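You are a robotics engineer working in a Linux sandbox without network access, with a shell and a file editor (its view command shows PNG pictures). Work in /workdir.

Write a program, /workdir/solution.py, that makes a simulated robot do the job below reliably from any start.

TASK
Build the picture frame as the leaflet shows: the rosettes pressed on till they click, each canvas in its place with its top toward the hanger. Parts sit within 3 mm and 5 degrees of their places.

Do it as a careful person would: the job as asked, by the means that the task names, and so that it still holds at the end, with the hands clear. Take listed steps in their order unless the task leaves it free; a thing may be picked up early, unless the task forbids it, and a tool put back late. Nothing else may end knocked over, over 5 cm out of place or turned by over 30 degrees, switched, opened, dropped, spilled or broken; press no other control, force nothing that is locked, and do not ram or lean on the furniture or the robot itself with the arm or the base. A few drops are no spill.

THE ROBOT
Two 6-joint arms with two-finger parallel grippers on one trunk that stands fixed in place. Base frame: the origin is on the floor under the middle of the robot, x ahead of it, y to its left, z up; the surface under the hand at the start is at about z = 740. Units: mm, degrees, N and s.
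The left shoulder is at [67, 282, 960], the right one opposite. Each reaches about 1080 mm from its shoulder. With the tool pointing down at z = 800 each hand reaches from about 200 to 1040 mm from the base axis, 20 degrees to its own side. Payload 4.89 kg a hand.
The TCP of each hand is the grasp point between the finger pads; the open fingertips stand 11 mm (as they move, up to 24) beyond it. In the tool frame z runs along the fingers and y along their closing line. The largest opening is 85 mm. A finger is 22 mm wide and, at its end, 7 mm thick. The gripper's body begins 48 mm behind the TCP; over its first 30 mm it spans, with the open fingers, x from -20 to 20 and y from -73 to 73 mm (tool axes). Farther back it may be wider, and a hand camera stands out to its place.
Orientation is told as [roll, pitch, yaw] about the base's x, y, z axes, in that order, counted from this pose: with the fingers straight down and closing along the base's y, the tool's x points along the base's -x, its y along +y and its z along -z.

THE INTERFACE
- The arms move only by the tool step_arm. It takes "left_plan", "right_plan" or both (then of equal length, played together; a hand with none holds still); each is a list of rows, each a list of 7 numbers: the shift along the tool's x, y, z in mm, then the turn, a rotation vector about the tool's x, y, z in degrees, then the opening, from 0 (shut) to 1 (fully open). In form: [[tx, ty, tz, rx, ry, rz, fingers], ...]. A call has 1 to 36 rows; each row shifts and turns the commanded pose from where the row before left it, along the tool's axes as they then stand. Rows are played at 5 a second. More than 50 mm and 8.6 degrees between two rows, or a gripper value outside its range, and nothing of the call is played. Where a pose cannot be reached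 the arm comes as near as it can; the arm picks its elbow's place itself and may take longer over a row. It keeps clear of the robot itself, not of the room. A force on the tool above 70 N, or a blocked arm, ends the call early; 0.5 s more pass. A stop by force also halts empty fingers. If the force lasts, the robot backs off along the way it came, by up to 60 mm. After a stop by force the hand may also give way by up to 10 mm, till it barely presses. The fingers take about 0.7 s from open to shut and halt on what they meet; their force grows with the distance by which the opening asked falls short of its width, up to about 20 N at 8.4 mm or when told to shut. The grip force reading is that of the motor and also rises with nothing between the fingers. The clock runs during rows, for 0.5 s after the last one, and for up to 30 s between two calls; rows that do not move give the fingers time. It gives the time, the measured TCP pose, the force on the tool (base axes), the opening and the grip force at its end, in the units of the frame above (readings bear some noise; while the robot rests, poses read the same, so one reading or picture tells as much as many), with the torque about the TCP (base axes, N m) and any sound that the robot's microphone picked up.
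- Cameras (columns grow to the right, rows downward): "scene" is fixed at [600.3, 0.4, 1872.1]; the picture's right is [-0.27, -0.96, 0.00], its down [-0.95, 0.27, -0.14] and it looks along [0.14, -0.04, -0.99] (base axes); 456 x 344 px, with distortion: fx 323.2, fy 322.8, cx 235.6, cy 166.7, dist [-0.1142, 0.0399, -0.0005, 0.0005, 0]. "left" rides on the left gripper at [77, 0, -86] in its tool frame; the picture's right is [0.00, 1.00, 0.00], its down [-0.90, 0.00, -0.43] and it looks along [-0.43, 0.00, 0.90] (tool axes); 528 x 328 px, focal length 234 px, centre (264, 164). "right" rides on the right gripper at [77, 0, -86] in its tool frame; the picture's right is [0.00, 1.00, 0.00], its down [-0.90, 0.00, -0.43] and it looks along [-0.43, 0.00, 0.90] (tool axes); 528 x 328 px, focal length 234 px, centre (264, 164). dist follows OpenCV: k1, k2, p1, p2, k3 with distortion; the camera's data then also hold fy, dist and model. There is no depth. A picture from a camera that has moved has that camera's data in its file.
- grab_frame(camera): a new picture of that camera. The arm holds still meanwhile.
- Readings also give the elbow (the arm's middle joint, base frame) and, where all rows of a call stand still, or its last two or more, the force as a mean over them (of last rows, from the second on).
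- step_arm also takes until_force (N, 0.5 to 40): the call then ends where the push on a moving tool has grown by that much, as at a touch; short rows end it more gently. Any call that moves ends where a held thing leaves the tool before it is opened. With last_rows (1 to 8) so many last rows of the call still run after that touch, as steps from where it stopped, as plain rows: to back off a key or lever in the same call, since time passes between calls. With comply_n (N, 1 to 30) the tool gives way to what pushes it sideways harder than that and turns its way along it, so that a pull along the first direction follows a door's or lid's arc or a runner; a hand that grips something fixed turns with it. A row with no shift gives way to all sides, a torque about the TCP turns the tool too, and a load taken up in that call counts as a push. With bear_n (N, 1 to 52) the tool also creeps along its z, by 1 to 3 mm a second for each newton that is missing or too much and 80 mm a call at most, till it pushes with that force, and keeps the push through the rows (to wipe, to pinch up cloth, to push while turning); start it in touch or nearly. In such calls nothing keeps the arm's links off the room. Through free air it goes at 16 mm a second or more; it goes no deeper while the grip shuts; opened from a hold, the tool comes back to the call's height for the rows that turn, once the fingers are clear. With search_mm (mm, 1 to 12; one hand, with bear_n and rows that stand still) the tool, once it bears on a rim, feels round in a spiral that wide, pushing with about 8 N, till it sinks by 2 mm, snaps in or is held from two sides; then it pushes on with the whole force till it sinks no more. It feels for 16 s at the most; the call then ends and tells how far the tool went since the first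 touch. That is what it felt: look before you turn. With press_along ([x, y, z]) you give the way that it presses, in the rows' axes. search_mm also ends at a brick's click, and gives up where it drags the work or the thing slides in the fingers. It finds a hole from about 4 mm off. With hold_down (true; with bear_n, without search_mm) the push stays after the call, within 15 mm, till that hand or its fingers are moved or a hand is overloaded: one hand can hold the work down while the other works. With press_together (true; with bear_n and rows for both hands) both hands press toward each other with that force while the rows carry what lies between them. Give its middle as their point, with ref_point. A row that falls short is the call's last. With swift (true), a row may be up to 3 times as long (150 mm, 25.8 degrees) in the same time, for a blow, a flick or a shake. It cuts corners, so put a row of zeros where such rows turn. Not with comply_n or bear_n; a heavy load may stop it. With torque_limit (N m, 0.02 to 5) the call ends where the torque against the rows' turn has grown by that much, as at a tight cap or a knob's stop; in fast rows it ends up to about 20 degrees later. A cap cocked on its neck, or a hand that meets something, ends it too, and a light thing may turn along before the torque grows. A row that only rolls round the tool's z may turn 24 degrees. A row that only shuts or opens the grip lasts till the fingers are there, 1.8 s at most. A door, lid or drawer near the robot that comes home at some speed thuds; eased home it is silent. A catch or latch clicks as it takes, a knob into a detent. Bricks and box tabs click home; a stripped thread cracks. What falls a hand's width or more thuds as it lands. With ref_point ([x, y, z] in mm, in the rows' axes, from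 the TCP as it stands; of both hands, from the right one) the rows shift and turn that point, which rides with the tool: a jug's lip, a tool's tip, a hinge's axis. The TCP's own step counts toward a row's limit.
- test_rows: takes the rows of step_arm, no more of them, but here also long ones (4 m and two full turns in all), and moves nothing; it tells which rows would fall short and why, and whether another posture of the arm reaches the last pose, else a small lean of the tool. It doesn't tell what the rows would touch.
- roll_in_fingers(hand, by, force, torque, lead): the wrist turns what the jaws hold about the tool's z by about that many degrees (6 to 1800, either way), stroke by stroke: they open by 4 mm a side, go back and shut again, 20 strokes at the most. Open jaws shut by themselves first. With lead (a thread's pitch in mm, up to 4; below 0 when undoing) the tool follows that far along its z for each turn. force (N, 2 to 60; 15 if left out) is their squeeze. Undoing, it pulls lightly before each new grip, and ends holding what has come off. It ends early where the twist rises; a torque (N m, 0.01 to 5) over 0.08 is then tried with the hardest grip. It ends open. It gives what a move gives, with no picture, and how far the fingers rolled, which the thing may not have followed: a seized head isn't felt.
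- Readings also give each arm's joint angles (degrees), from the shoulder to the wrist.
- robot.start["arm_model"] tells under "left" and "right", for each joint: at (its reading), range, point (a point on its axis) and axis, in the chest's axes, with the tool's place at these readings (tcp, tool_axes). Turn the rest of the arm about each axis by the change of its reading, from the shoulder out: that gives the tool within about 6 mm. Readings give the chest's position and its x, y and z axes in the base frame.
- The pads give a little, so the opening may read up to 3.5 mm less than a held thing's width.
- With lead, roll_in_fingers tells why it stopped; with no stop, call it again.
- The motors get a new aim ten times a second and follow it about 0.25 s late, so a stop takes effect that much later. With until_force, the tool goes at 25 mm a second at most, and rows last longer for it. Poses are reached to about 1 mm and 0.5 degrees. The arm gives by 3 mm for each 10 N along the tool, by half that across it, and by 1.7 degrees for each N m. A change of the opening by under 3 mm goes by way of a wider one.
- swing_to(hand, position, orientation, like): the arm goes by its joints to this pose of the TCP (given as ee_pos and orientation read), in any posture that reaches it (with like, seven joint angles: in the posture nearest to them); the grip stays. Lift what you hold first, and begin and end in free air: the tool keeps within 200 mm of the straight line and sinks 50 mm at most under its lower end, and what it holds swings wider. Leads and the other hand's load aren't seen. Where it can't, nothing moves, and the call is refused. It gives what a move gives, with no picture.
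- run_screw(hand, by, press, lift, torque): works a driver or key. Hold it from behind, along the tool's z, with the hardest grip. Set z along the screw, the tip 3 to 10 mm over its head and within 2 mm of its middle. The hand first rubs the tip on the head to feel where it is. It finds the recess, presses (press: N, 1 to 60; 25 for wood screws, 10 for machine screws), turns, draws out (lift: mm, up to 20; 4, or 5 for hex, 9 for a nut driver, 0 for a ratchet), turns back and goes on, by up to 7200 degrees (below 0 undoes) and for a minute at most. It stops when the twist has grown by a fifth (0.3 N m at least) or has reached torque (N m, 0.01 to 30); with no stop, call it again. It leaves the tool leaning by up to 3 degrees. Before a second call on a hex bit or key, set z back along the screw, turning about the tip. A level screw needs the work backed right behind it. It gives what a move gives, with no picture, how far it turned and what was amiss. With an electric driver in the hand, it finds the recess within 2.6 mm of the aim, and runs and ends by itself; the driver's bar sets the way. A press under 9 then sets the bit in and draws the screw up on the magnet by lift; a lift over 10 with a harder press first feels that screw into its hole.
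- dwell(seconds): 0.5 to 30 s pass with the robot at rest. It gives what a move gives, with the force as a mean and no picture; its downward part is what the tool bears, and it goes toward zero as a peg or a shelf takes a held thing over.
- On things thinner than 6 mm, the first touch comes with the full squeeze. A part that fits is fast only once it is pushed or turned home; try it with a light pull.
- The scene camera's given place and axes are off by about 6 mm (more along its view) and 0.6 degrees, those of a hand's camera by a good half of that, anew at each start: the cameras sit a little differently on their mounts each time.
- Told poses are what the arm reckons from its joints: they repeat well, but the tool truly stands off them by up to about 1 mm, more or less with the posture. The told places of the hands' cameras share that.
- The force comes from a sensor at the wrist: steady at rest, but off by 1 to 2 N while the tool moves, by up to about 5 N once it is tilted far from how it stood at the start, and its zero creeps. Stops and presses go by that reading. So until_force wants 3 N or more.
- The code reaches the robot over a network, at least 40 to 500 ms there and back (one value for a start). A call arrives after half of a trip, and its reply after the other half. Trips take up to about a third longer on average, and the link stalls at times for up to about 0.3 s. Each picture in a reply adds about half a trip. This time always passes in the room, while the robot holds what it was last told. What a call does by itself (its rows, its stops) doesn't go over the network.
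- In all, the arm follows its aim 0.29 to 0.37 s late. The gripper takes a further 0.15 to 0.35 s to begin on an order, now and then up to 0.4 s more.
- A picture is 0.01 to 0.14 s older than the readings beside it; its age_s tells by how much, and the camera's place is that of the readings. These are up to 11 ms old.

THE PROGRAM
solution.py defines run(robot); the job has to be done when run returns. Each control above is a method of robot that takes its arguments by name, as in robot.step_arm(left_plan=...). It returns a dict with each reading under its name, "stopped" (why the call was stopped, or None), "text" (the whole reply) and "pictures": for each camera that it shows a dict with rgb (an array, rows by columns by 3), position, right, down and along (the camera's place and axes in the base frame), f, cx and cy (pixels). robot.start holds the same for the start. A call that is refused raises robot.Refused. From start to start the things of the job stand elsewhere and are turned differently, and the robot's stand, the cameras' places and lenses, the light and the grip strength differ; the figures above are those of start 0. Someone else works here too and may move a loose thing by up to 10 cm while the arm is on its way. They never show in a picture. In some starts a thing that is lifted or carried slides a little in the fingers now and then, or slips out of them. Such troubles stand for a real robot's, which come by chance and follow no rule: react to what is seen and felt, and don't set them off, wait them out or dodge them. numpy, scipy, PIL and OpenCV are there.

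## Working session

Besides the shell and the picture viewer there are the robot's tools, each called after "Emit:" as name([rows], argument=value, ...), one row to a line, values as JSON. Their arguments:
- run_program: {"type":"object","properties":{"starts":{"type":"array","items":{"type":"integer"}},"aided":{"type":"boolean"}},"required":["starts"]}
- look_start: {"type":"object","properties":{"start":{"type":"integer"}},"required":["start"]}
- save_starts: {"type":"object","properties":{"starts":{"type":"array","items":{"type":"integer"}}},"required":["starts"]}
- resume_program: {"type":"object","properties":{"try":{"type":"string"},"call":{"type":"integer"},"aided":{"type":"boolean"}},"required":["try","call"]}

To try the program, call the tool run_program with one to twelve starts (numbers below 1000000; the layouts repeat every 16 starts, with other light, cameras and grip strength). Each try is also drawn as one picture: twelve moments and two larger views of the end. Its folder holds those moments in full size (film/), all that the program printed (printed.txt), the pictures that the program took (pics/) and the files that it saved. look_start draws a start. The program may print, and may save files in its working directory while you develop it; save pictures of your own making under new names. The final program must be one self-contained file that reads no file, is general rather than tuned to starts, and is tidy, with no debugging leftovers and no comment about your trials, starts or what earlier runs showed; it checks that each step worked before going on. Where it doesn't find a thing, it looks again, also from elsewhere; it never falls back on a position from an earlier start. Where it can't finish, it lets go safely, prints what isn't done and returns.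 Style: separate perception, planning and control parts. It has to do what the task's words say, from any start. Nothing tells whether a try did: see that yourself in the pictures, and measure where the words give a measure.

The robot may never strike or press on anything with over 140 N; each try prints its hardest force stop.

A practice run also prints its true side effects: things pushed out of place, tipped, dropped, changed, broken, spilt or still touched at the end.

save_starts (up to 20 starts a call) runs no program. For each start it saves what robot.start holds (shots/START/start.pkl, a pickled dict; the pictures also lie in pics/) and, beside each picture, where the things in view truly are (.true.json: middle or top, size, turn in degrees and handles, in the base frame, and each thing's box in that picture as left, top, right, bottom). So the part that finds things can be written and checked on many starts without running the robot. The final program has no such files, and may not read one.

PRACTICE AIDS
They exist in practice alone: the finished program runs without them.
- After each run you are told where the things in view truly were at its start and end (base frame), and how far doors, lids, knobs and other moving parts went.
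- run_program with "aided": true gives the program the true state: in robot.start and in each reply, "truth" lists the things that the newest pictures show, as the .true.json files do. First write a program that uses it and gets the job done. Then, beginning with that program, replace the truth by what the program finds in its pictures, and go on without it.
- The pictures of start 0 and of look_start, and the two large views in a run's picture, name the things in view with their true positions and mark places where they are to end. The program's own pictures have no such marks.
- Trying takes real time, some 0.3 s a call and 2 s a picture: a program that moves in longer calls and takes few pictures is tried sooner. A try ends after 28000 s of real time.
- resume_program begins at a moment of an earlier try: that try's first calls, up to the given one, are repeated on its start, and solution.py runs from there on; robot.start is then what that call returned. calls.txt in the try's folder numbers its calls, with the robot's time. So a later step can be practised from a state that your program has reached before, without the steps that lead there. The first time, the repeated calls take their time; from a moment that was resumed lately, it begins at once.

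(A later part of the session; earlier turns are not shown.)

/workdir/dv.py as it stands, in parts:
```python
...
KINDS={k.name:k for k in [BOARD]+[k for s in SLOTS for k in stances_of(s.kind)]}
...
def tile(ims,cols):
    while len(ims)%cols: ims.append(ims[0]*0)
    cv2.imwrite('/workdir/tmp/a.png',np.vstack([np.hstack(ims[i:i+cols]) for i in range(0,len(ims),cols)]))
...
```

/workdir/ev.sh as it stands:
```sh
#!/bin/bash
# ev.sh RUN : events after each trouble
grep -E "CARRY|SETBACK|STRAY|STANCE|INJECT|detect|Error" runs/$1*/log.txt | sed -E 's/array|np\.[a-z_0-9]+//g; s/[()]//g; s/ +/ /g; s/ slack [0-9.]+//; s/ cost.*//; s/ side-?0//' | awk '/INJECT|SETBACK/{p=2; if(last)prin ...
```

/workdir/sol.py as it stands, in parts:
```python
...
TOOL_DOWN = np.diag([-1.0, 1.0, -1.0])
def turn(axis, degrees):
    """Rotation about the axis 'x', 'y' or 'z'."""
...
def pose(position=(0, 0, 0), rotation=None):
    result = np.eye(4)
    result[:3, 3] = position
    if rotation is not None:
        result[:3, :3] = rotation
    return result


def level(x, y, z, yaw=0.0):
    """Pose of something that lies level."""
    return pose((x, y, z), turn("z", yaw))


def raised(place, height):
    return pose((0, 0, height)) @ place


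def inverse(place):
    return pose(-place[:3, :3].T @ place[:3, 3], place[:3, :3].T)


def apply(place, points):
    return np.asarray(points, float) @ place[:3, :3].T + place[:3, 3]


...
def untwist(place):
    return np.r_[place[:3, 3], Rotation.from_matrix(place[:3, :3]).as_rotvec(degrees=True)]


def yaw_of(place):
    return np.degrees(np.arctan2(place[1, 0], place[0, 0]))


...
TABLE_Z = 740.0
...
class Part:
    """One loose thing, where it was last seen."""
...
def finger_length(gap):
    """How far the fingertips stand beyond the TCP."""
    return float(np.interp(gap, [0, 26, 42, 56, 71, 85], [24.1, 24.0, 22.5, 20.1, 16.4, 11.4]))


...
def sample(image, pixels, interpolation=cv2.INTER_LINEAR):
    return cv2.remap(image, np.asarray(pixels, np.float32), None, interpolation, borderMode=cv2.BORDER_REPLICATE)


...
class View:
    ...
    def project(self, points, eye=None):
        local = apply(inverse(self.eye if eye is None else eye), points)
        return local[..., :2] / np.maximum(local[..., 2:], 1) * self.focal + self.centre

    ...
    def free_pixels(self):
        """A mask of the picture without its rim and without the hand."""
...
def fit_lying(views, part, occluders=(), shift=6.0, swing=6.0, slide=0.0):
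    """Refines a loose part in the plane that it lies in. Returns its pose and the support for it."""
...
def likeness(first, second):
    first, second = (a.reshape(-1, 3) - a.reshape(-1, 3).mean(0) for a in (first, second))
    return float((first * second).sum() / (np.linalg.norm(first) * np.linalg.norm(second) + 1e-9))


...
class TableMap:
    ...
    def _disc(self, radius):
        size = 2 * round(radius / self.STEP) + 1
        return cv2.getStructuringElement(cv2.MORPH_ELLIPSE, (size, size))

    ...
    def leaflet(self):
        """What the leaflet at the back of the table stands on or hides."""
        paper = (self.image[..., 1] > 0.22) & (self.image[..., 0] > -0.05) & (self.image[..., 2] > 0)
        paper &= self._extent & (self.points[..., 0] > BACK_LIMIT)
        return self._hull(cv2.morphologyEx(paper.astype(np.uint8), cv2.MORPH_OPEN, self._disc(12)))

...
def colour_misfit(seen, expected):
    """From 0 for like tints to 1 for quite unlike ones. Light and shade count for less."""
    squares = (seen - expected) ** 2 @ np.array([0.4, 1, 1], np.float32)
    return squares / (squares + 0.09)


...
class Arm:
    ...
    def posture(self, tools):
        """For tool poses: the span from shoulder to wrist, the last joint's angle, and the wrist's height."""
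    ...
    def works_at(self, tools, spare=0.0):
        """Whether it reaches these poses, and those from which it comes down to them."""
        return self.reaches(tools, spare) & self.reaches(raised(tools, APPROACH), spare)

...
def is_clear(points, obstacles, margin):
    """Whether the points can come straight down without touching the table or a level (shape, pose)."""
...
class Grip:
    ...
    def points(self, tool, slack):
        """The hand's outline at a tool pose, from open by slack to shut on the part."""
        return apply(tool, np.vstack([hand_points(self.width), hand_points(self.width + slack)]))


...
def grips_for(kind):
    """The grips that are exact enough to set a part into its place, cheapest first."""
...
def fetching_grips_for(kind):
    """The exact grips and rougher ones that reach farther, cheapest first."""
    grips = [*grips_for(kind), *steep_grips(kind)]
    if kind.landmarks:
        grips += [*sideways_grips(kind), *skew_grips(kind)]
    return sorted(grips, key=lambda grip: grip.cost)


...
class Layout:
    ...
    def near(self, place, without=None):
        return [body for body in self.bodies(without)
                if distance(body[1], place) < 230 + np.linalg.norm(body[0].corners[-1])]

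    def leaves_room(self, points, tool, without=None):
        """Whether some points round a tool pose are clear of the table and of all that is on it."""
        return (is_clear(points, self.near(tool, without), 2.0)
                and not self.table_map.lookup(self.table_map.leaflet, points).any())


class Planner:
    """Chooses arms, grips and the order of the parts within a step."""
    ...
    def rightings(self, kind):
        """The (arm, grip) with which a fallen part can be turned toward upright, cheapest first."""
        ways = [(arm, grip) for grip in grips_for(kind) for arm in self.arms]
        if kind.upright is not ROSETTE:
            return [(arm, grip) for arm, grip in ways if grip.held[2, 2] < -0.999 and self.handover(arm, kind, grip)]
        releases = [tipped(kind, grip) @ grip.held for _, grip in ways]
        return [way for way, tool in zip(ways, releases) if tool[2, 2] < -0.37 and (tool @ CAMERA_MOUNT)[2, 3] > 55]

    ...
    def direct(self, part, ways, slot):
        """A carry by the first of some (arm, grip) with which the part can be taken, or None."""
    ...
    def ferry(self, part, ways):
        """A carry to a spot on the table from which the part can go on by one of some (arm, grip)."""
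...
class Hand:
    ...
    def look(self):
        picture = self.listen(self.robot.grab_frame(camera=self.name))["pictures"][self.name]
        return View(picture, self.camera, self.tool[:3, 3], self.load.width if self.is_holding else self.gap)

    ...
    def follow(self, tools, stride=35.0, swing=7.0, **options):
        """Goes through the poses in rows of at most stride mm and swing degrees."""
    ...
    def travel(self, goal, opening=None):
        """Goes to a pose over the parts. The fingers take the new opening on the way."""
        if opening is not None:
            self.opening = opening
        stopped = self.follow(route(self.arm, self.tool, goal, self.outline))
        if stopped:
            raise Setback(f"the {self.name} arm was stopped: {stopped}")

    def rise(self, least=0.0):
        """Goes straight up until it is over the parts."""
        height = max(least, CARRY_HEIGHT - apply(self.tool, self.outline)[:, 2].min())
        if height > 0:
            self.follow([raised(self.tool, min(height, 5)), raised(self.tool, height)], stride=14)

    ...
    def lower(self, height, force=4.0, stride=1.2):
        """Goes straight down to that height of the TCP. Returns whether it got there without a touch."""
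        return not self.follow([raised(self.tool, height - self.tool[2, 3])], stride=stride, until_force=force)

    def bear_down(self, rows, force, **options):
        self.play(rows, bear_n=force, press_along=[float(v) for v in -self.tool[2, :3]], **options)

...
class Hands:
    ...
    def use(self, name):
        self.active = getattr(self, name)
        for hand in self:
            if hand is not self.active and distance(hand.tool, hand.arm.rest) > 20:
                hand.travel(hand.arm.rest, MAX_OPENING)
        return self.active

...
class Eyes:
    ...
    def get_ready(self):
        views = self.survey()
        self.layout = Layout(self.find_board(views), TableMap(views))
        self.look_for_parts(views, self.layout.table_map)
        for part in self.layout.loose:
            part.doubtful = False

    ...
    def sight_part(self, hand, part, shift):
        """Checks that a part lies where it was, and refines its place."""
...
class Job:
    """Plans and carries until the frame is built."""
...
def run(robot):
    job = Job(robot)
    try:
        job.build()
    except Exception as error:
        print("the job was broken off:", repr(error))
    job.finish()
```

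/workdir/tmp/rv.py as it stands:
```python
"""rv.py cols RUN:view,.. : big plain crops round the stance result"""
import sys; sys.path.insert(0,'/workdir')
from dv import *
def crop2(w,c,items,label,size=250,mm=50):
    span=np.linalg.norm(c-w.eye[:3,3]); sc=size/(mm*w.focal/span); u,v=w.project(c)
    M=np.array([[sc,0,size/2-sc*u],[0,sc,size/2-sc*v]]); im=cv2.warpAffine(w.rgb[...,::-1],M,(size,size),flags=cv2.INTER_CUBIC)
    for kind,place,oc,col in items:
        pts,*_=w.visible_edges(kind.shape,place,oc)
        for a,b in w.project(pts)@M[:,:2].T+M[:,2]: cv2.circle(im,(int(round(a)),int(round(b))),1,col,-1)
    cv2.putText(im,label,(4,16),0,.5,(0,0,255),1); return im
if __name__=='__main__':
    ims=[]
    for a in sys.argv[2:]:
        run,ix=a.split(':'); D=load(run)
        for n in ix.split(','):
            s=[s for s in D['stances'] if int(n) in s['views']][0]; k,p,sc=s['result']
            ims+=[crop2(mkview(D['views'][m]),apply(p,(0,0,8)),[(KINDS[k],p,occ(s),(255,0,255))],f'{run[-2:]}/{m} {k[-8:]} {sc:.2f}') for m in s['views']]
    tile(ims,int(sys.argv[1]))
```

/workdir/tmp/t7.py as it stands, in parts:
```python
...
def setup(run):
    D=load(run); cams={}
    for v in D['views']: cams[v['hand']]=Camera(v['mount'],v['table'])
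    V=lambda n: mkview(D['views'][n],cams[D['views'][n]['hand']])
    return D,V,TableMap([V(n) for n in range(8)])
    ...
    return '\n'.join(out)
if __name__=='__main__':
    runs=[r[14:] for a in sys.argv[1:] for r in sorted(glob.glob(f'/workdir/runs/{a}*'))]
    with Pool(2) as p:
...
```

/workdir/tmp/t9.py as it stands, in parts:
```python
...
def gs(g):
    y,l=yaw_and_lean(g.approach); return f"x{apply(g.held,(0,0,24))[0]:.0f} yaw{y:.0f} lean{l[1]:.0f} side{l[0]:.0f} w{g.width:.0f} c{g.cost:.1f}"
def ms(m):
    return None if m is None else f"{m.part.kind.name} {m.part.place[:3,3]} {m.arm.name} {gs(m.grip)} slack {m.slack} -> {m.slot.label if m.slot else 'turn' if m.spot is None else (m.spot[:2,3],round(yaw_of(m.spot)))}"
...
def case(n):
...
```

```bash
cd /workdir && cat > tmp/t10.py <<'EOF'
from t9 import *
for n in (48,61):
    D,V,L,P=case(n)
    ps=[p for p in L.loose if p.kind.righted]
    for p in ps[1:]: L.loose.remove(p)
    part=ps[0]; ways=P.rightings(part.kind)
    print(n,[(a.name,gs(g)) for a,g in ways])
    for g in fetching_grips_for(part.kind):
        tool=part.place@g.approach
        print('  ',gs(g),[ (bool(a.works_at(tool)),np.round(a.posture(tool))) for a in P.arms],L.leaves_room(g.points(tool,7),tool,part))
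    print(ms(P.direct(part,ways,None)),ms(P.ferry(part,ways)))
EOF
cd tmp; python3 t10.py; cd ..;  W=250 ./ev.sh 021_start51 | tail -n 400 | awk '/INJECT/{buf=""} {buf=buf"\n"$0} END{print buf}' | head -20
```

```text
48 [('left', 'x-5 yaw180 lean-30 side0 w22 c1.1'), ('right', 'x-5 yaw180 lean-30 side0 w22 c1.1')]
   x0 yaw0 lean0 side0 w22 c0.0 [(True, array([ 779.,  140., 1018.])), (False, array([ 797.,  179., 1018.]))] False
   x0 yaw180 lean0 side0 w22 c0.0 [(True, array([ 779.,  -40., 1018.])), (True, array([ 797.,   -1., 1018.]))] False
   x1 yaw0 lean-7 side0 w22 c0.1 [(True, array([ 803.,  142., 1028.])), (False, array([ 832.,  179., 1030.]))] False
   x-1 yaw0 lean7 side0 w22 c0.1 [(True, array([ 757.,  139., 1008.])), (False, array([ 764.,  179., 1004.]))] False
   x-1 yaw180 lean-7 side-0 w22 c0.1 [(True, array([ 757.,  -41., 1008.])), (True, array([ 764.,   -1., 1004.]))] False
   x1 yaw180 lean7 side0 w22 c0.1 [(True, array([ 803.,  -38., 1028.])), (False, array([ 832.,   -1., 1030.]))] False
   x3 yaw0 lean-15 side0 w22 c0.3 [(False, array([ 828.,  144., 1033.])), (False, array([ 868.,  179., 1038.]))] False
   x-3 yaw0 lean15 side0 w22 c0.3 [(True, array([737., 138., 993.])), (False, array([732., 179., 986.]))] False
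   x-3 yaw180 lean-15 side0 w22 c0.3 [(True, array([737., -42., 993.])), (True, array([732.,  -1., 986.]))] False
   x3 yaw180 lean15 side0 w22 c0.3 [(False, array([ 828.,  -36., 1033.])), (False, array([ 868.,   -1., 1038.]))] False
   x4 yaw0 lean-22 side0 w22 c0.6 [(False, array([ 854.,  146., 1034.])), (False, array([ 904.,  179., 1040.]))] False
   x-4 yaw0 lean22 side0 w22 c0.6 [(True, array([719., 138., 974.])), (False, array([704., 179., 964.]))] False
   x-4 yaw180 lean-22 side0 w22 c0.6 [(True, array([719., -42., 974.])), (True, array([704.,  -1., 964.]))] False
   x4 yaw180 lean22 side0 w22 c0.6 [(False, array([ 854.,  -34., 1034.])), (False, array([ 904.,   -1., 1040.]))] False
   x5 yaw0 lean-30 side0 w22 c1.1 [(False, array([ 880.,  149., 1031.])), (False, array([ 940.,  179., 1038.]))] False
   x-5 yaw0 lean30 side0 w22 c1.1 [(True, array([704., 138., 951.])), (False, array([680., 179., 938.]))] False
   x-5 yaw180 lean-30 side0 w22 c1.1 [(True, array([704., -42., 951.])), (True, array([680.,  -1., 938.]))] False
   x5 yaw180 lean30 side-0 w22 c1.1 [(False, array([ 880.,  -31., 1031.])), (False, array([ 940.,   -1., 1038.]))] False
   x-6 yaw0 lean37 side0 w22 c1.8 [(True, array([693., 139., 924.])), (False, array([661., 179., 909.]))] False
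   x6 yaw180 lean37 side0 w22 c1.8 [(False, array([ 906.,  -28., 1024.])), (False, array([ 974.,   -1., 1031.]))] False
   x-8 yaw0 lean45 side0 w22 c2.6 [(True, array([687., 141., 893.])), (False, array([648., 179., 878.]))] False
   x8 yaw180 lean45 side-0 w22 c2.6 [(False, array([ 932.,  -25., 1012.])), (False, array([1007.,   -1., 1019.]))] False
   x8 yaw0 lean-45 side0 w22 c3.6 [(False, array([ 932.,  155., 1012.])), (False, array([1007.,  179., 1019.]))] False
   x-8 yaw180 lean-45 side0 w22 c3.6 [(True, array([687., -39., 893.])), (True, array([648.,  -1., 878.]))] False
   x-8 yaw0 lean50 side0 w22 c4.2 [(True, array([686., 143., 871.])), (False, array([643., 179., 855.]))] False
   x8 yaw180 lean50 side0 w22 c4.2 [(False, array([ 949.,  -22., 1002.])), (False, array([1027.,   -0., 1008.]))] False
   x-9 yaw0 lean55 side0 w22 c4.9 [(True, array([688., 146., 847.])), (False, array([641., 179., 832.]))] False
   x9 yaw180 lean55 side0 w22 c4.9 [(False, array([966., -20., 991.])), (False, array([1047.,   -0.,  996.]))] False
None None
61 [('left', 'x-5 yaw180 lean-30 side0 w22 c1.1'), ('right', 'x-5 yaw180 lean-30 side0 w22 c1.1')]
   x0 yaw0 lean0 side0 w22 c0.0 [(False, array([ 999., -130., 1008.])), (True, array([ 625.,  -98., 1008.]))] False
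   x0 yaw180 lean0 side0 w22 c0.0 [(False, array([ 999.,   50., 1008.])), (True, array([ 625.,   82., 1008.]))] False
   x1 yaw0 lean-7 side0 w22 c0.1 [(False, array([1024., -132., 1015.])), (True, array([ 624., -101., 1009.]))] False
   x-1 yaw0 lean7 side0 w22 c0.1 [(False, array([ 974., -129.,  998.])), (True, array([ 627.,  -96., 1005.]))] False
   x-1 yaw180 lean-7 side-0 w22 c0.1 [(False, array([974.,  51., 998.])), (True, array([ 627.,   84., 1005.]))] False
   x1 yaw180 lean7 side0 w22 c0.1 [(False, array([1024.,   48., 1015.])), (True, array([ 624.,   79., 1009.]))] False
   x3 yaw0 lean-15 side0 w22 c0.3 [(False, array([1051., -134., 1019.])), (True, array([ 625., -104., 1008.]))] False
   x-3 yaw0 lean15 side0 w22 c0.3 [(False, array([ 951., -129.,  985.])), (True, array([ 630.,  -93., 1000.]))] False
   x-3 yaw180 lean-15 side0 w22 c0.3 [(False, array([951.,  51., 985.])), (True, array([ 630.,   87., 1000.]))] False
   x3 yaw180 lean15 side0 w22 c0.3 [(False, array([1051.,   46., 1019.])), (True, array([ 625.,   76., 1008.]))] False
   x4 yaw0 lean-22 side0 w22 c0.6 [(False, array([1078., -136., 1019.])), (True, array([ 628., -107., 1003.]))] False
   x-4 yaw0 lean22 side0 w22 c0.6 [(False, array([ 930., -128.,  968.])), (True, array([634., -91., 991.]))] False
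   x-4 yaw180 lean-22 side0 w22 c0.6 [(False, array([930.,  52., 968.])), (True, array([634.,  89., 991.]))] False
   x4 yaw180 lean22 side0 w22 c0.6 [(False, array([1078.,   44., 1019.])), (True, array([ 628.,   73., 1003.]))] False
   x5 yaw0 lean-30 side0 w22 c1.1 [(False, array([1104., -139., 1015.])), (True, array([ 632., -111.,  995.]))] False
   x-5 yaw0 lean30 side0 w22 c1.1 [(False, array([ 912., -129.,  946.])), (True, array([639., -88., 979.]))] False
   x-5 yaw180 lean-30 side0 w22 c1.1 [(False, array([912.,  51., 946.])), (True, array([639.,  92., 979.]))] False
   x5 yaw180 lean30 side-0 w22 c1.1 [(False, array([1104.,   41., 1015.])), (True, array([632.,  69., 995.]))] False
   x-6 yaw0 lean37 side0 w22 c1.8 [(False, array([ 897., -130.,  920.])), (True, array([645., -85., 964.]))] False
   x6 yaw180 lean37 side0 w22 c1.8 [(False, array([1131.,   37., 1007.])), (True, array([638.,  65., 985.]))] False
   x-8 yaw0 lean45 side0 w22 c2.6 [(False, array([ 886., -132.,  890.])), (True, array([652., -82., 947.]))] False
   x8 yaw180 lean45 side-0 w22 c2.6 [(False, array([1157.,   34.,  996.])), (True, array([645.,  60., 972.]))] False
   x8 yaw0 lean-45 side0 w22 c3.6 [(False, array([1157., -146.,  996.])), (True, array([ 645., -120.,  972.]))] False
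   x-8 yaw180 lean-45 side0 w22 c3.6 [(False, array([886.,  48., 890.])), (True, array([652.,  98., 947.]))] False
   x-8 yaw0 lean50 side0 w22 c4.2 [(False, array([ 882., -134.,  868.])), (True, array([657., -79., 935.]))] False
   x8 yaw180 lean50 side0 w22 c4.2 [(False, array([1174.,   31.,  987.])), (True, array([651.,  56., 963.]))] False
   x-9 yaw0 lean55 side0 w22 c4.9 [(False, array([ 880., -136.,  844.])), (True, array([663., -76., 922.]))] False
   x9 yaw180 lean55 side0 w22 c4.9 [(False, array([1191.,   28.,  975.])), (True, array([659.,  52., 953.]))] False
None None

[409] INJECT canvas part level [698. 204.]
[410] SETBACK the harbour canvas has left the fingers
[412] detect ['harbour canvas', [700.0, 197.0], -2, 0.77]
[414] detect []
[416] detect []
[416] STRAY palm canvas [134, 135, 136] ['palm canvas', [584.49, 22.04, 740. ], -92, 'tilt', 0, -0.04]
[433] detect ['harbour canvas', [697.0, 204.0], -1, 0.66]
[435] detect []
[437] detect []
[439] detect []
[439] STRAY palm canvas [145, 146, 147] ['palm canvas', [916.02, 122.67, 761.81], -71, 'tilt', 0, -0.1]
[439] STRAY harbour canvas [145, 146, 147] ['harbour canvas', [696.82, 196.28, 740. ], 1, 'tilt', 0, 0.22]
[439] STRAY palm canvas [137, 138, 139, 140, 141, 142, 143, 144] ['palm canvas', [ 976.58, -756.16, 740. ], -17, 'tilt', 0, -0.01, 'palm canvas', [1016.89, -746.65, 740. ], -4, 'tilt', 0, -0.02]
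[439] STRAY harbour canvas [137, 138, 139, 140, 141, 142, 143, 144] ['harbour canvas', [696.98, 197.46, 740. ], -2, 'tilt', 0, 0.28]
[439] CARRY hill canvas [939.89 282.08] left x0 yaw0 lean0 w50 -> hill canvas
[472] detect ['harbour canvas', [695.0, 198.0], -2, 0.67]
[474] detect []
[476] detect []
[478] detect []
```

```bash
cd /workdir && cat > tmp/t10.py <<'EOF'
from t9 import *
names={id(k.shape):k.name for k in KINDS.values()}
for n in (48,61):
    D,V,L,P=case(n)
    ps=[p for p in L.loose if p.kind.righted]
    for p in ps[1:]: L.loose.remove(p)
    part=ps[0]
    g=grips_for(part.kind)[0]; tool=part.place@g.approach
    print(n,[(names[id(b[0])],b[1][:3,3],round(yaw_of(b[1]))) for b in L.near(tool,part) if not is_clear(g.points(tool,7),[b],2.0)], g.points(tool,7)[:,2].min(), part.kind.size)
EOF
cd tmp; python3 t10.py; cd ..; python3 tmp/rv.py 4 021_start48:81,82,83 021_start61:68,69,70 021_start51:134,135
```

```text
48 [('long rail', array([827.2, -50.8, 748.1]), -90)] 752.2999624889292 (np.float64(23.402846480706543), np.float64(22.0), np.float64(18.02501379455977))
61 [('short divider', array([ 766.9, -371.9,  740. ]), 91)] 741.5 (np.float64(23.402846480706543), np.float64(22.0), np.float64(18.02501379455977))
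```

View /workdir/tmp/a.png

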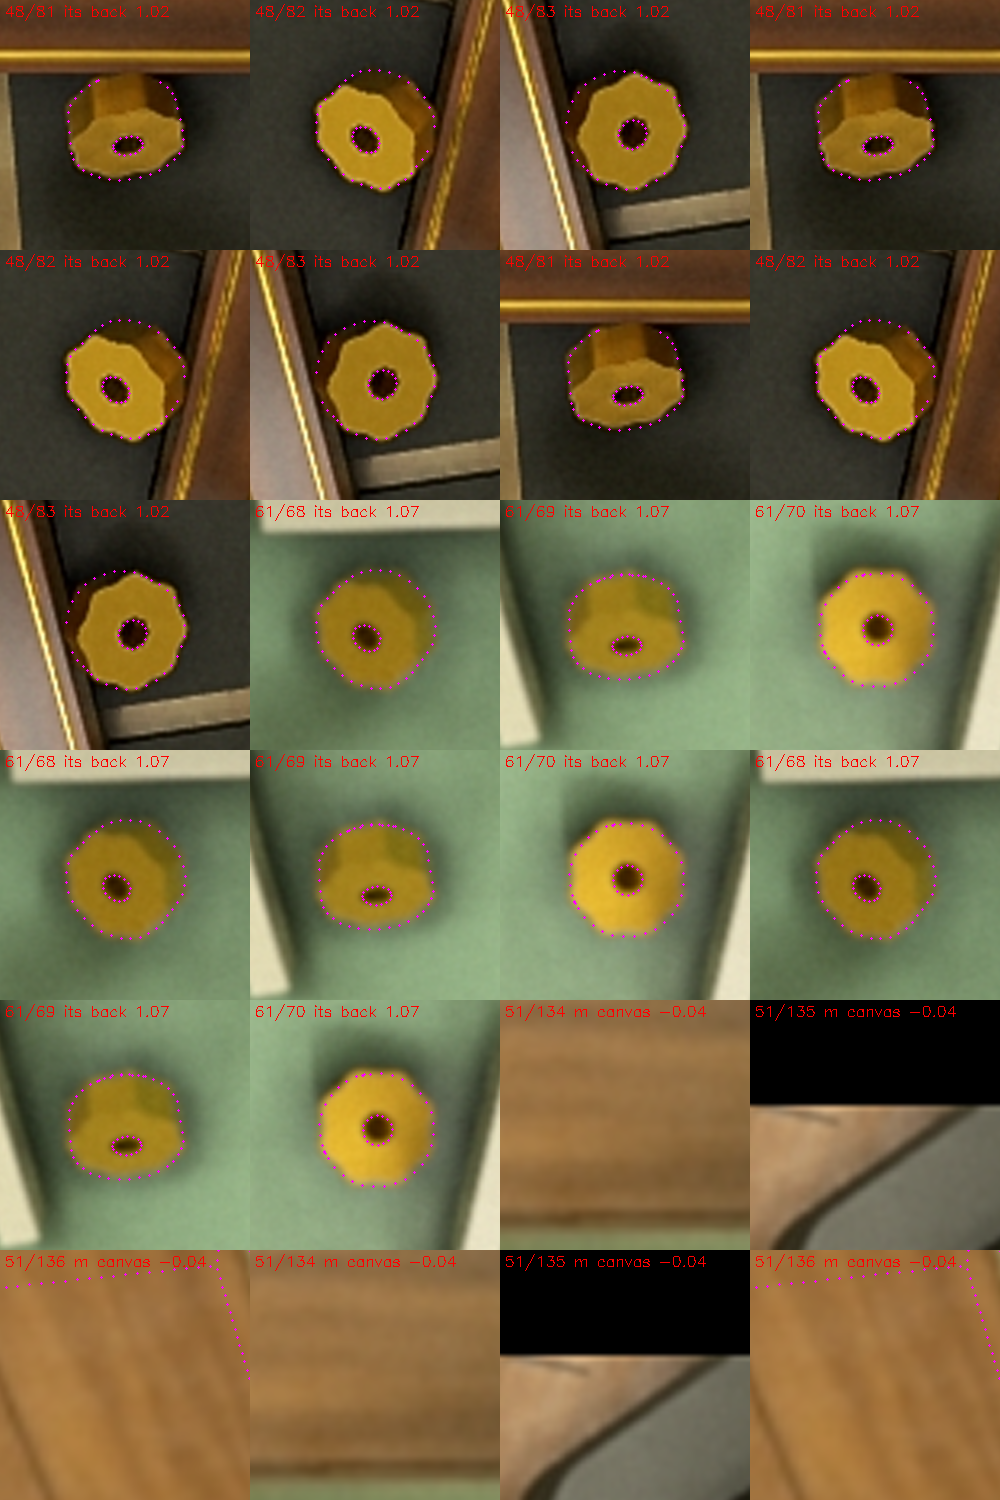

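```bash
cd /workdir && grep -nE "^\[(41[0-9]|42[0-9])\]" runs/021_start51/log.txt | grep -v step | cut -c1-200 | head -30; python3 dv.py 021_start51 1.2 2 134p 135p; cp tmp/a.png tmp/b.png; python3 dv.py 021_start49 1.2 2 115p 116p 117p 114p; python3 -c "
import cv2,numpy as np
cv2.imwrite('/workdir/tmp/a.png',np.vstack([cv2.imread('/workdir/tmp/b.png'),cv2.imread('/workdir/tmp/a.png')]))"; W=330 ./ev.sh 021_start49 | tail -n 400 | awk '/INJECT/{buf=""} {buf=buf"\n"$0} END{print buf}' | grep -v "detect \[\]" | head -12
```

```text
769:[410] SETBACK the harbour canvas has left the fingers
771:[412]    look 134
772:[412]    presence palm canvas -0.19
773:[412]    lying harbour canvas [134] sup 0.65 moved [-5.09 -1.32  0.    0.    0.    2.91] at [699.51 197.33 740.  ] -2.1
774:[412]    motif harbour canvas [0.91 0.92]
775:[412]    lying harbour canvas [134] sup 0.30 moved [ 2.75 -6.3   0.    0.    0.    0.12] at [699.95 168.5  740.  ] -179.9
776:[412]    motif harbour canvas [0.29 0.34]
777:[412]    lying harbour canvas [134] sup 0.29 moved [-4.96 -0.8   0.    0.    0.    3.49] at [739.69 195.83 740.  ] -1.5
778:[412]    motif harbour canvas [0.55 0.42]
779:[412] detect [('harbour canvas', [700.0, 197.0], -2, 0.77)]
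781:[414]    look 135
782:[414]    presence harbour canvas 0.09
783:[414] detect []
785:[416]    look 136
786:[416]    presence harbour canvas 0.03
787:[416] detect []
788:[416]    fitted palm canvas [134, 135, 136] sup 0.95 moved [-3.67  0.47 -0.   -0.   -0.    0.78] at [875.72   2.83 750.78] -89.1
789:[416]    motif palm canvas [0. 0.]
790:[416]    motif palm canvas [0. 0.]
791:[416]    motif palm canvas [0. 0.]
792:[416] STRAY palm canvas [134, 135, 136] [('palm canvas', array([584.49,  22.04, 740.  ]), -92, 'tilt', 0, -0.04)]
794:[418]    look 137
796:[420]    look 138
798:[422]    look 139
800:[424]    look 140
803:[427]    look 141
805:[429]    look 142

[348] INJECT short divider frame tilted [907. 46.]
[349] SETBACK the short divider has left the fingers
[357] STRAY short divider [115, 116, 117] ['short divider on its back', [1044.83, -39.73, 740. ], 82, 'tilt', 0, 0.27, 'short divider on its side', [1046.53, -17.72, 740. ], -98, 'tilt', 0, 0.06, 'short divider on its side', [1046.61, -16.75, 740. ], -98, 'tilt', 0, 0.07]
[381] STRAY short divider [126, 127, 128] ['short divider on its side', [1040.12, -45.91, 745.26], -98, 'tilt', 43, 0.13, 'short divider on its side', [1043.34, -19.2 , 745.05], -93, 'tilt', 6, 0.07, 'short divider', [1039.09, -34.73, 740. ], 82, 'tilt', 0, 0.07]
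[381] STRAY short divider [118, 119, 120, 121, 122, 123, 124, 125] ['short divider', [1043.7 , -49.23, 740. ], 80, 'tilt', 0, 0.42, 'short divider', [1043.6 , -49.23, 740. ], 81, 'tilt', 0, 0.41, 'short divider', [1043.12, -49.21, 740. ], 81, 'tilt', 0, 0.44]
[405] STRAY short divider [137, 138, 139] ['short divider on its side', [1039.04, -48.31, 746.25], -95, 'tilt', 41, 0.2, 'short divider on its back', [1042.5 , -44.58, 746.68], 77, 'tilt', 3, 0.1, 'short divider on its back', [1044.88, -43.77, 740. ], 80, 'tilt', 0, 0.24]
[405] STRAY short divider [129, 130, 131, 132, 133, 134, 135, 136] ['short divider', [1046.93, -41.91, 740. ], 81, 'tilt', 0, 0.52, 'short divider', [1044.92, -50.05, 740.44], 80, 'tilt', 15, 0.42, 'short divider on its back', [1054.03, 7.16, 740. ], 82, 'tilt', 0, 0.39]
[429] STRAY short divider [148, 149, 150] ['short divider on its back', [1045.12, -36.41, 740. ], -98, 'tilt', 0, 0.21, 'short divider on its back', [1042.17, -43. , 747.12], 86, 'tilt', 6, 0.22, 'short divider on its back', [1045.66, -43.73, 740. ], -98, 'tilt', 0, 0.32]
[453] STRAY short divider [159, 160, 161] ['short divider on its side', [1039.4 , -48.55, 745.54], -95, 'tilt', 41, 0.2, 'short divider on its back', [1047.79, -48.54, 742.6 ], 81, 'tilt', 47, 0.19, 'short divider on its side', [1044.83, -29.17, 740. ], -98, 'tilt', 0, 0.09]
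[453] STRAY short divider [151, 152, 153, 154, 155, 156, 157, 158] ['short divider', [1044.24, -49.82, 740. ], 80, 'tilt', 0, 0.47, 'short divider', [1043.53, -49.62, 740. ], 81, 'tilt', 0, 0.47, 'short divider', [1043.02, -49.54, 740. ], 81, 'tilt', 0, 0.47]
[477] STRAY short divider [170, 171, 172] ['short divider on its back', [1044.24, -43.97, 740. ], 82, 'tilt', 0, 0.2, 'short divider on its side', [1045.03, -11.36, 744.72], -94, 'tilt', 7, 0.1, 'short divider', [1040.45, -34.71, 740. ], 82, 'tilt', 0, 0.13]
```

View /workdir/tmp/a.png

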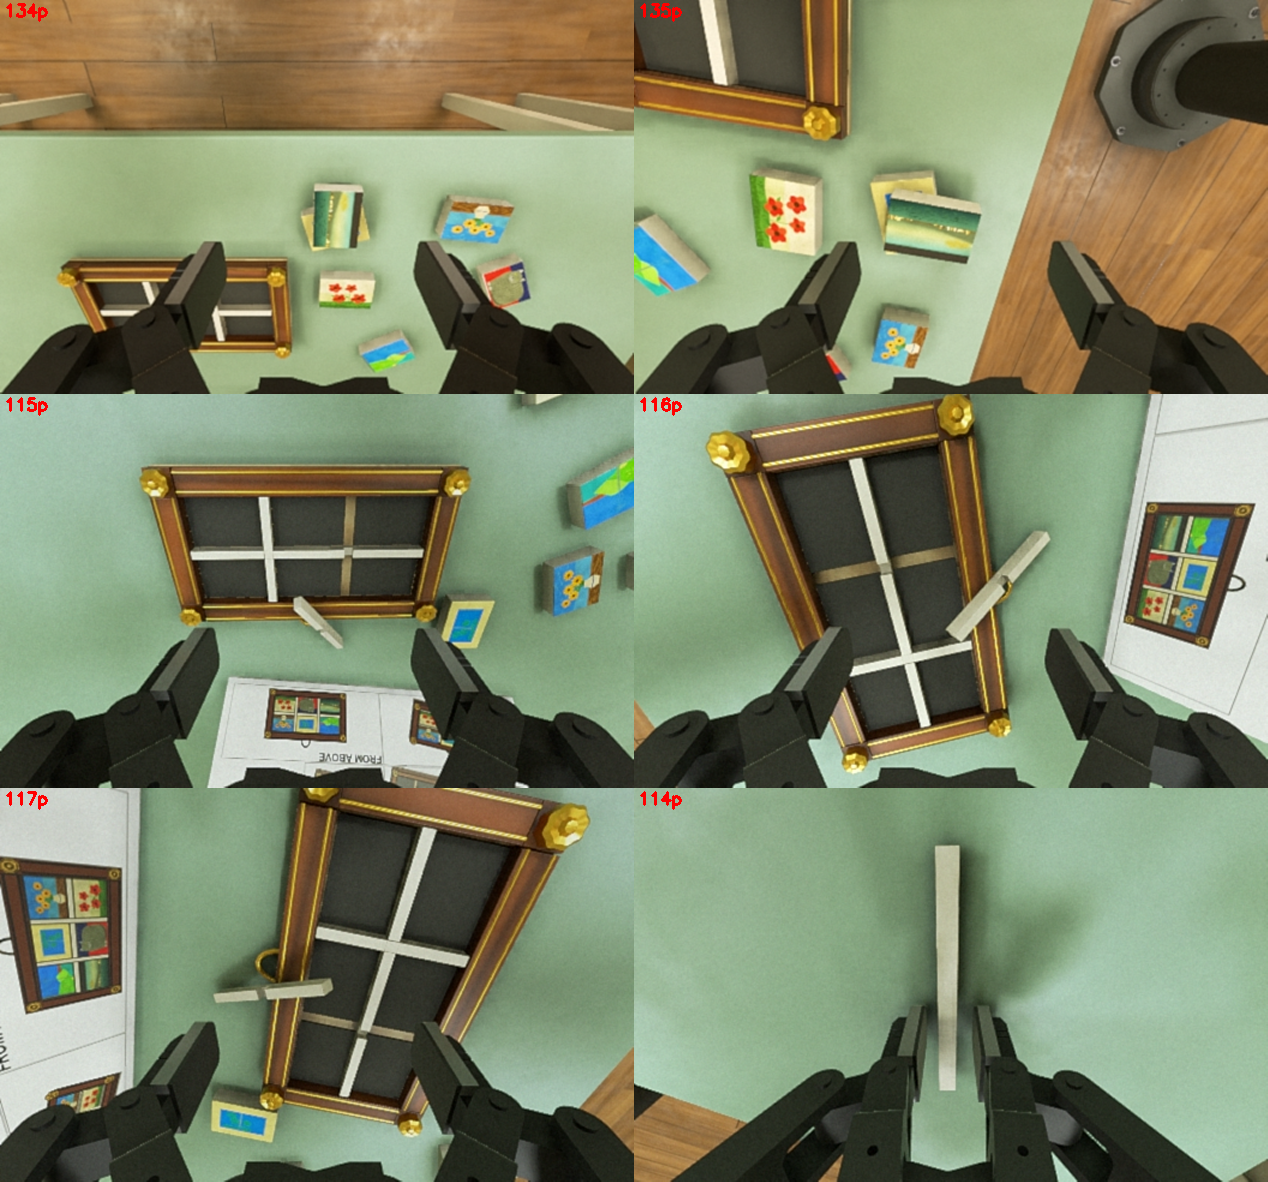

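```bash
cd /workdir && cat > tmp/t11.py <<'EOF'
from t7 import *
def job(run):
    D,V,tm=setup(run)
    paper = (tm.image[..., 1] > 0.22) & (tm.image[..., 0] > -0.05) & (tm.image[..., 2] > 0) & tm._extent
    op=cv2.morphologyEx(paper.astype(np.uint8), cv2.MORPH_OPEN, tm._disc(12))
    im=np.clip(128+tm.image[...,::-1]*200,0,255).astype(np.uint8)
    for m,c in ((op,(0,0,0)),(tm.leaflet.astype(np.uint8),(0,0,255))):
        cs,_=cv2.findContours(m,cv2.RETR_LIST,cv2.CHAIN_APPROX_NONE); cv2.drawContours(im,cs,-1,c,1)
    im=im[150:590,190:]; im=np.ascontiguousarray(im); cv2.putText(im,run[-6:],(2,14),0,.5,(0,0,0),1)
    xs=tm.points[...,0][tm.leaflet]
    return im,xs.min()
if __name__=='__main__':
    runs=[r[14:] for a in sys.argv[1:] for r in sorted(glob.glob(f'/workdir/runs/{a}*'))]
    with Pool(2) as p: R=p.map(job,runs)
    print([(r[-2:],x) for r,(_,x) in zip(runs,R)]); tile([i for i,_ in R],10)
EOF
cd tmp; python3 t11.py 021 016; grep -h -A6 -i leaflet ../shots/1/pics/*scene.true.json | head -30
```

```text
[('48', np.float64(1092.0)), ('49', np.float64(1062.0)), ('51', np.float64(1064.0)), ('52', np.float64(1068.0)), ('58', np.float64(1070.0)), ('60', np.float64(1062.0)), ('61', np.float64(1062.0)), ('62', np.float64(1070.0)), ('63', np.float64(1082.0)), ('69', np.float64(1062.0)), ('48', np.float64(1092.0)), ('49', np.float64(1062.0)), ('50', np.float64(1062.0)), ('51', np.float64(1064.0)), ('52', np.float64(1068.0)), ('54', np.float64(1062.0)), ('55', np.float64(1074.0)), ('56', np.float64(1078.0)), ('58', np.float64(1070.0)), ('59', np.float64(1082.0))]
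```

View /workdir/tmp/a.png

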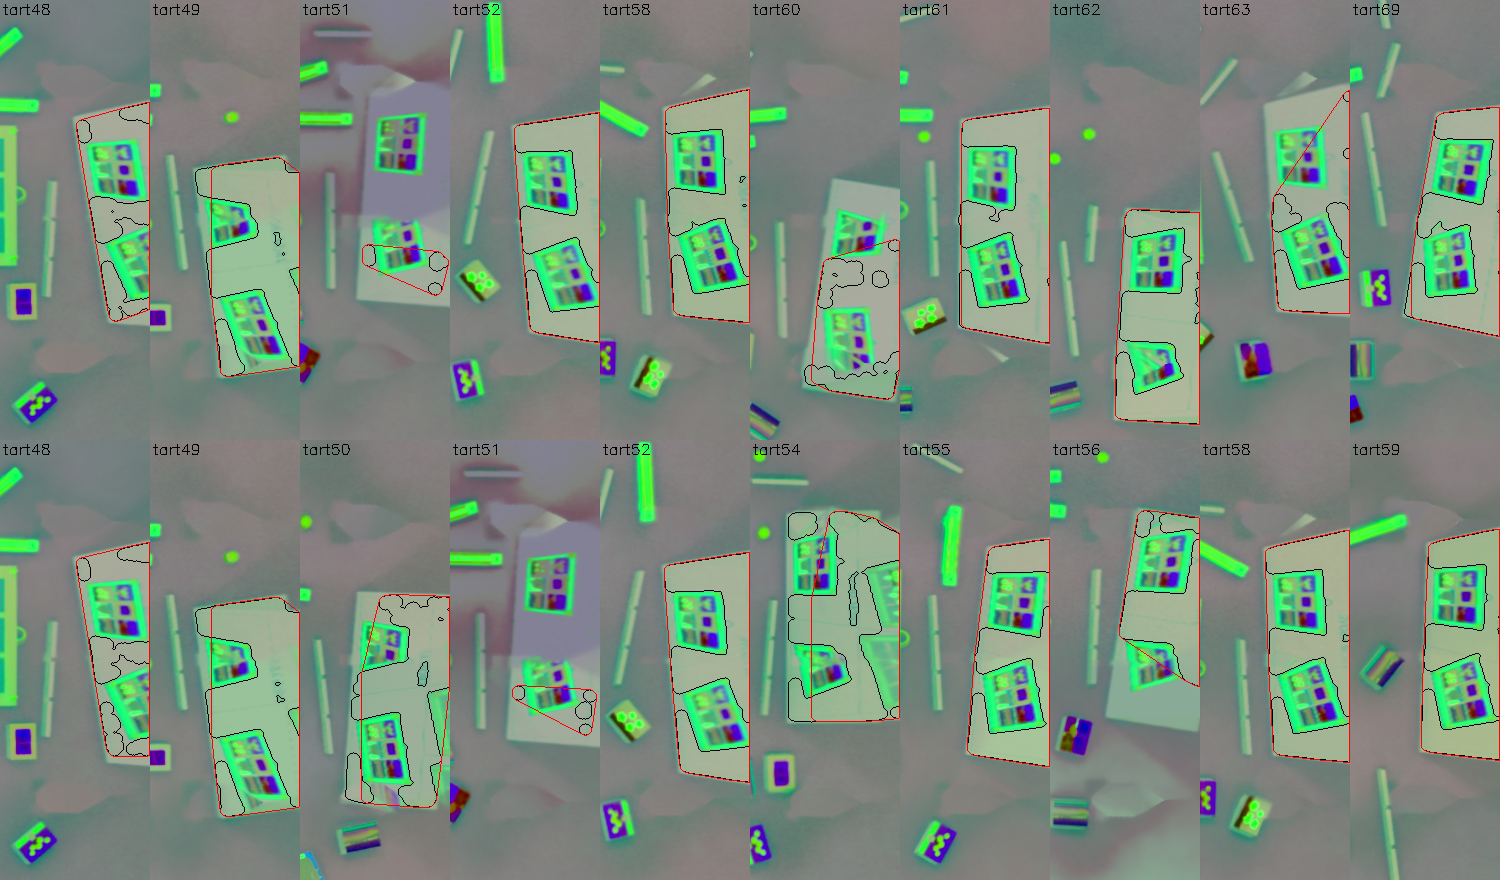

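```bash
cd /workdir && cat > tmp/t12.py <<'EOF'
from t7 import *
W=420
def foot(tm):
    odd=colour_misfit(tm._coarse,0)
    x,y=np.meshgrid(*(np.arange(-n,n+1)*2*tm.STEP for n in (20,62)))
    best=(-9,)
    for yaw in range(-20,21):
        u,v=np.moveaxis(np.dstack([x,y])@turn('z',yaw)[:2,:2],2,0)
        paper=(u>0)&(u<30)&(abs(v)<W/2); rim=(abs(u)<30)&(abs(v)<W/2+30)&~paper
        s=cv2.filter2D(odd,-1,paper/paper.sum()-rim/rim.sum())
        s[~(tm._extent&(tm.points[...,0]>950)&(tm.points[...,0]<1170))[::2,::2]]=-1
        i=np.unravel_index(s.argmax(),s.shape)
        best=max(best,(s[i],*tm.points[::2,::2][i][:2],yaw))
    return best
def job(run):
    D,V,tm=setup(run); t=time.time(); s,x,y,yaw=foot(tm); t=time.time()-t
    F=level(x,y,TABLE_Z,yaw)
    im=np.clip(128+tm.image[...,::-1]*200,0,255).astype(np.uint8)
    c=((apply(F,[(100,-W/2,0),(0,-W/2,0),(0,W/2,0),(100,W/2,0)])[:,:2]-tm.low)/2).astype(np.int32)
    cv2.polylines(im,[c],False,(0,0,255))
    im=np.ascontiguousarray(im[150:590,190:]); cv2.putText(im,run[-6:],(2,14),0,.5,(0,0,0),1)
    res=[]
    vs=[V(n) for n in (1,2,5,6)]
    for lean in range(0,70,3):
      for dx in range(-16,17,4):
        a,b=np.meshgrid(np.arange(-200,200,3.),np.arange(5,150,3.))
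        P=apply(F,np.dstack([dx+b*np.sin(np.radians(lean)),a,b*np.cos(np.radians(lean))]))
        ims=[(sample(v.smooth,v.project(P)),sample(v.free_pixels(),v.project(P))>0) for v in vs]
        sc=[likeness(ims[i][0][m],ims[j][0][m]) for i,j in ((0,1),(2,3),(1,3)) if (m:=ims[i][1]&ims[j][1]).sum()>500]
        if sc: res.append((np.mean(sc),lean,dx))
    return im,(run,round(float(s),2),x,y,yaw,f'{t:.1f}s',np.round(max(res),2) if res else None)
if __name__=='__main__':
    runs=[r[14:] for a in sys.argv[1:] for r in sorted(glob.glob(f'/workdir/runs/{a}*'))]
    with Pool(2) as p: R=p.map(job,runs)
    for _,x in R: print(*x)
    tile([i for i,_ in R],11)
EOF
cd tmp; python3 t12.py 021 014
```

```text
021_start48 0.46 1120.0 -4.0 -10 0.2s [ 0.9 30.   4. ]
021_start49 0.47 1056.0 108.0 -7 0.2s [ 0.9 21.  16. ]
021_start51 0.27 1076.0 -44.0 6 0.2s [ 0.9 24.  -4. ]
021_start52 0.47 1080.0 16.0 -4 0.2s [ 1. 30.  4.]
021_start58 0.47 1076.0 -20.0 -2 0.2s [ 1. 30.  4.]
021_start60 0.43 1076.0 128.0 9 0.2s [ 1. 27.  4.]
021_start61 0.47 1060.0 8.0 1 0.2s [ 0.8 27.   8. ]
021_start62 0.5 1080.0 188.0 4 0.2s [ 0.9 33.   0. ]
021_start63 0.44 1080.0 -28.0 -3 0.2s [ 0.9 33.   0. ]
021_start69 0.48 1080.0 -12.0 9 0.2s [ 0.9 21.   4. ]
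014_start27 0.42 1088.0 -28.0 2 0.2s [ 1. 21.  8.]
014_start28 0.4 1076.0 128.0 9 0.2s [ 1. 27.  4.]
014_start29 0.48 1060.0 8.0 1 0.2s [ 1. 30.  0.]
014_start30 0.5 1080.0 188.0 3 0.2s [ 0.8 24.   4. ]
014_start32 0.49 1120.0 0.0 -9 0.2s [ 1. 30.  4.]
014_start33 0.4 1056.0 104.0 -8 0.2s [ 0.9 30.   0. ]
014_start34 0.49 1040.0 72.0 4 0.3s [ 1. 27.  4.]
014_start37 0.5 1080.0 -16.0 9 0.2s [ 0.9 21.   8. ]
014_start40 0.42 1088.0 -96.0 8 0.2s [ 0.9 15.  12. ]
014_start41 0.45 1056.0 88.0 -2 0.3s [ 1. 30.  4.]
014_start42 0.5 1076.0 -20.0 -2 0.2s [ 0.9 24.   8. ]
014_start47 0.48 1084.0 -28.0 -3 0.2s [ 1. 12. 12.]
```

View /workdir/tmp/a.png

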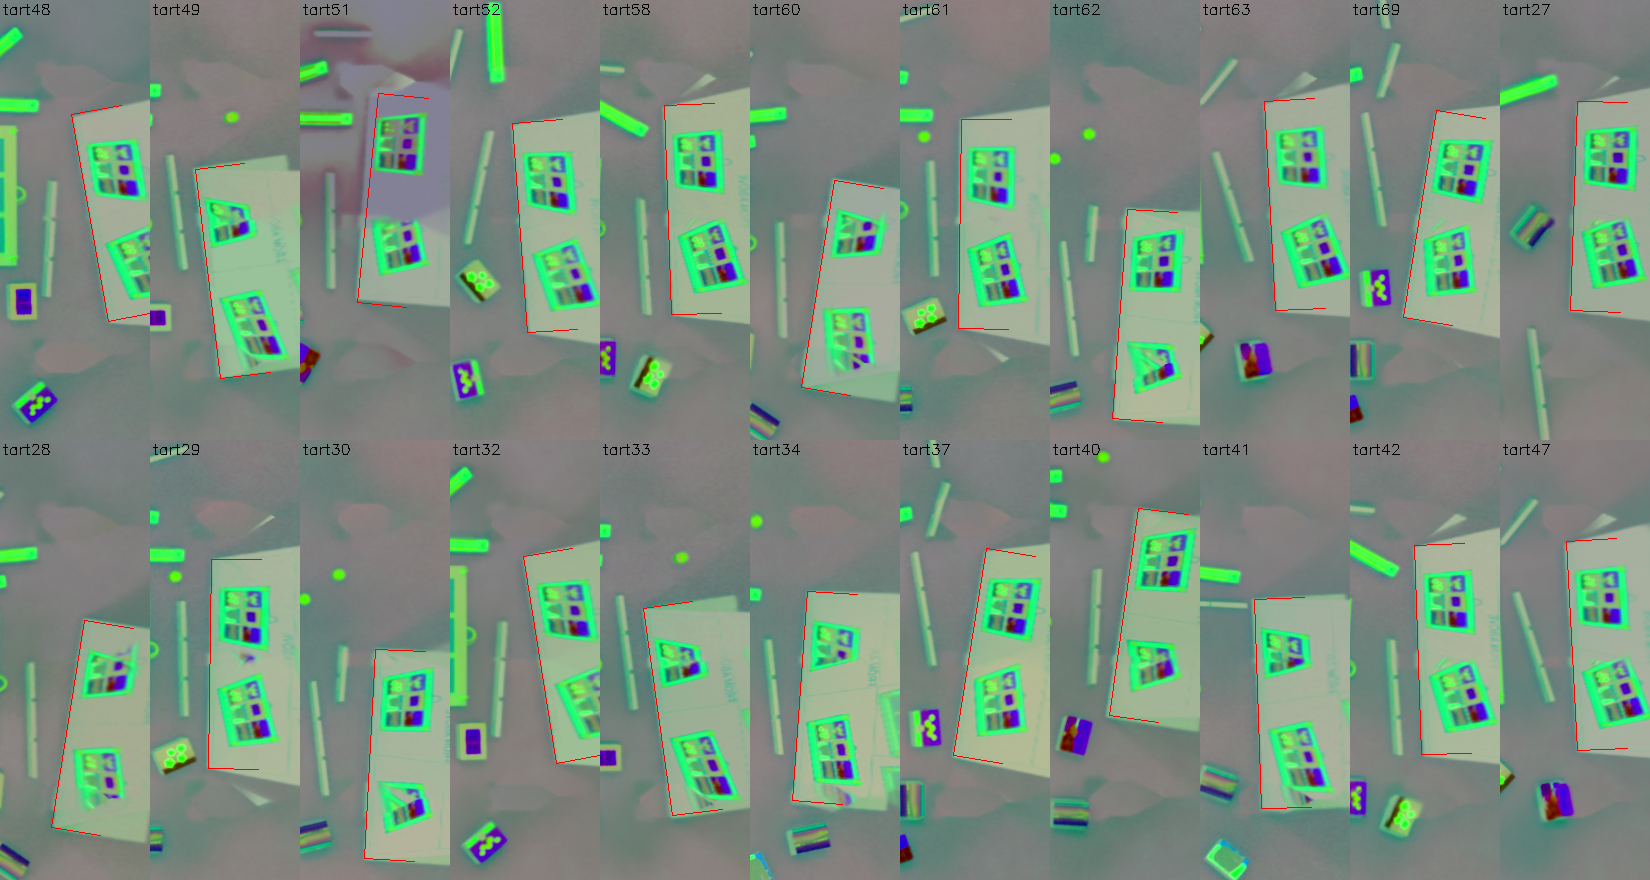

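```bash
cd /workdir && cp src/exp.py tmp/exp_old.py && cat build.sh && cat > src/exp.py <<'EOF'
# ---- experiment: dragging with the shut fingertips ----
def _exp(job):
    job.eyes.get_ready(); job.planner = Planner([h.arm for h in job.hands], job.layout); L = job.layout
    seen = Counter()
    for part in list(L.loose):
        name = 'canvas' if part.kind.motif else part.kind.name
        if part.place[0, 3] > 930 or seen[name] >= 2 - (name == 'canvas'): continue
        seen[name] += 1
        hand = job.hands.use('left' if part.place[1, 3] > 0 else 'right')
        for way, force in (((0, 12, 0), 3), ((0, -12, 0), 6)) if seen[name] == 1 else (((15, 0, 0), 4), ((-10, 10, 0), 4)):
            top = 13.4 if name == 'rosette' else part.kind.size[2]
            shift = 25 if 'divider' in name else 0
            tools = [part.place @ level(0, 0, 0, yaw) @ pose((shift, 0, top + finger_length(0)), TOOL_DOWN) for yaw in (0, 180)]
            tool = min(tools, key=lambda t: abs(hand.arm.posture(t)[1]))
            try:
                hand.travel(raised(tool, 35), 0)
                job.eyes.sight_part(hand, part, 6)
                before = part.place
                hand.follow([raised(tool, 4)], stride=5, until_force=6)
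                hand.lower(tool[2, 3] - 3, 3)
                step = hand.tool[:3, :3].T @ part.place[:3, :3] @ np.array(way) / 6
                start = hand.tool
                hand.bear_down([np.zeros(6)] * 2 + [np.r_[step, 0, 0, 0]] * 6 + [np.zeros(6)], force)
                moved = apply(inverse(before), hand.tool[:3, 3]) - apply(inverse(before), start[:3, 3]); F = hand.force
                hand.rise(30)
                place, sup = max((fit_lying([hand.look()], Part(part.kind, before @ pose(np.array(way) * s)), (), 8) for s in (0, 1)), key=lambda f: f[1])
                part.place = place
                print(name, way, force, 'tool', moved.round(1), 'F', F, 'part', untwist(inverse(before) @ place).round(1), f'{sup:.2f}')
            except Setback as e:
                print(name, e); break
    job.done = True
Job.advance = _exp
EOF
./build.sh src/dev.py src/exp.py && echo ok
```

```text
#!/bin/bash
# build.sh [dev tail ...]
cd /workdir
python3 - "$@" <<'P'
import sys,glob
s=''.join(open(f).read() for f in sorted(glob.glob('src/[a-g]_*.py'))).replace('#MOTIFS#',open('src/motifs.txt').read())
open('sol.py','w').write(s.rstrip()+'\n')
open('solution.py','w').write(s.rstrip()+'\n'+''.join('\n\n'+open(f).read() for f in sys.argv[1:]))
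P
ok
```

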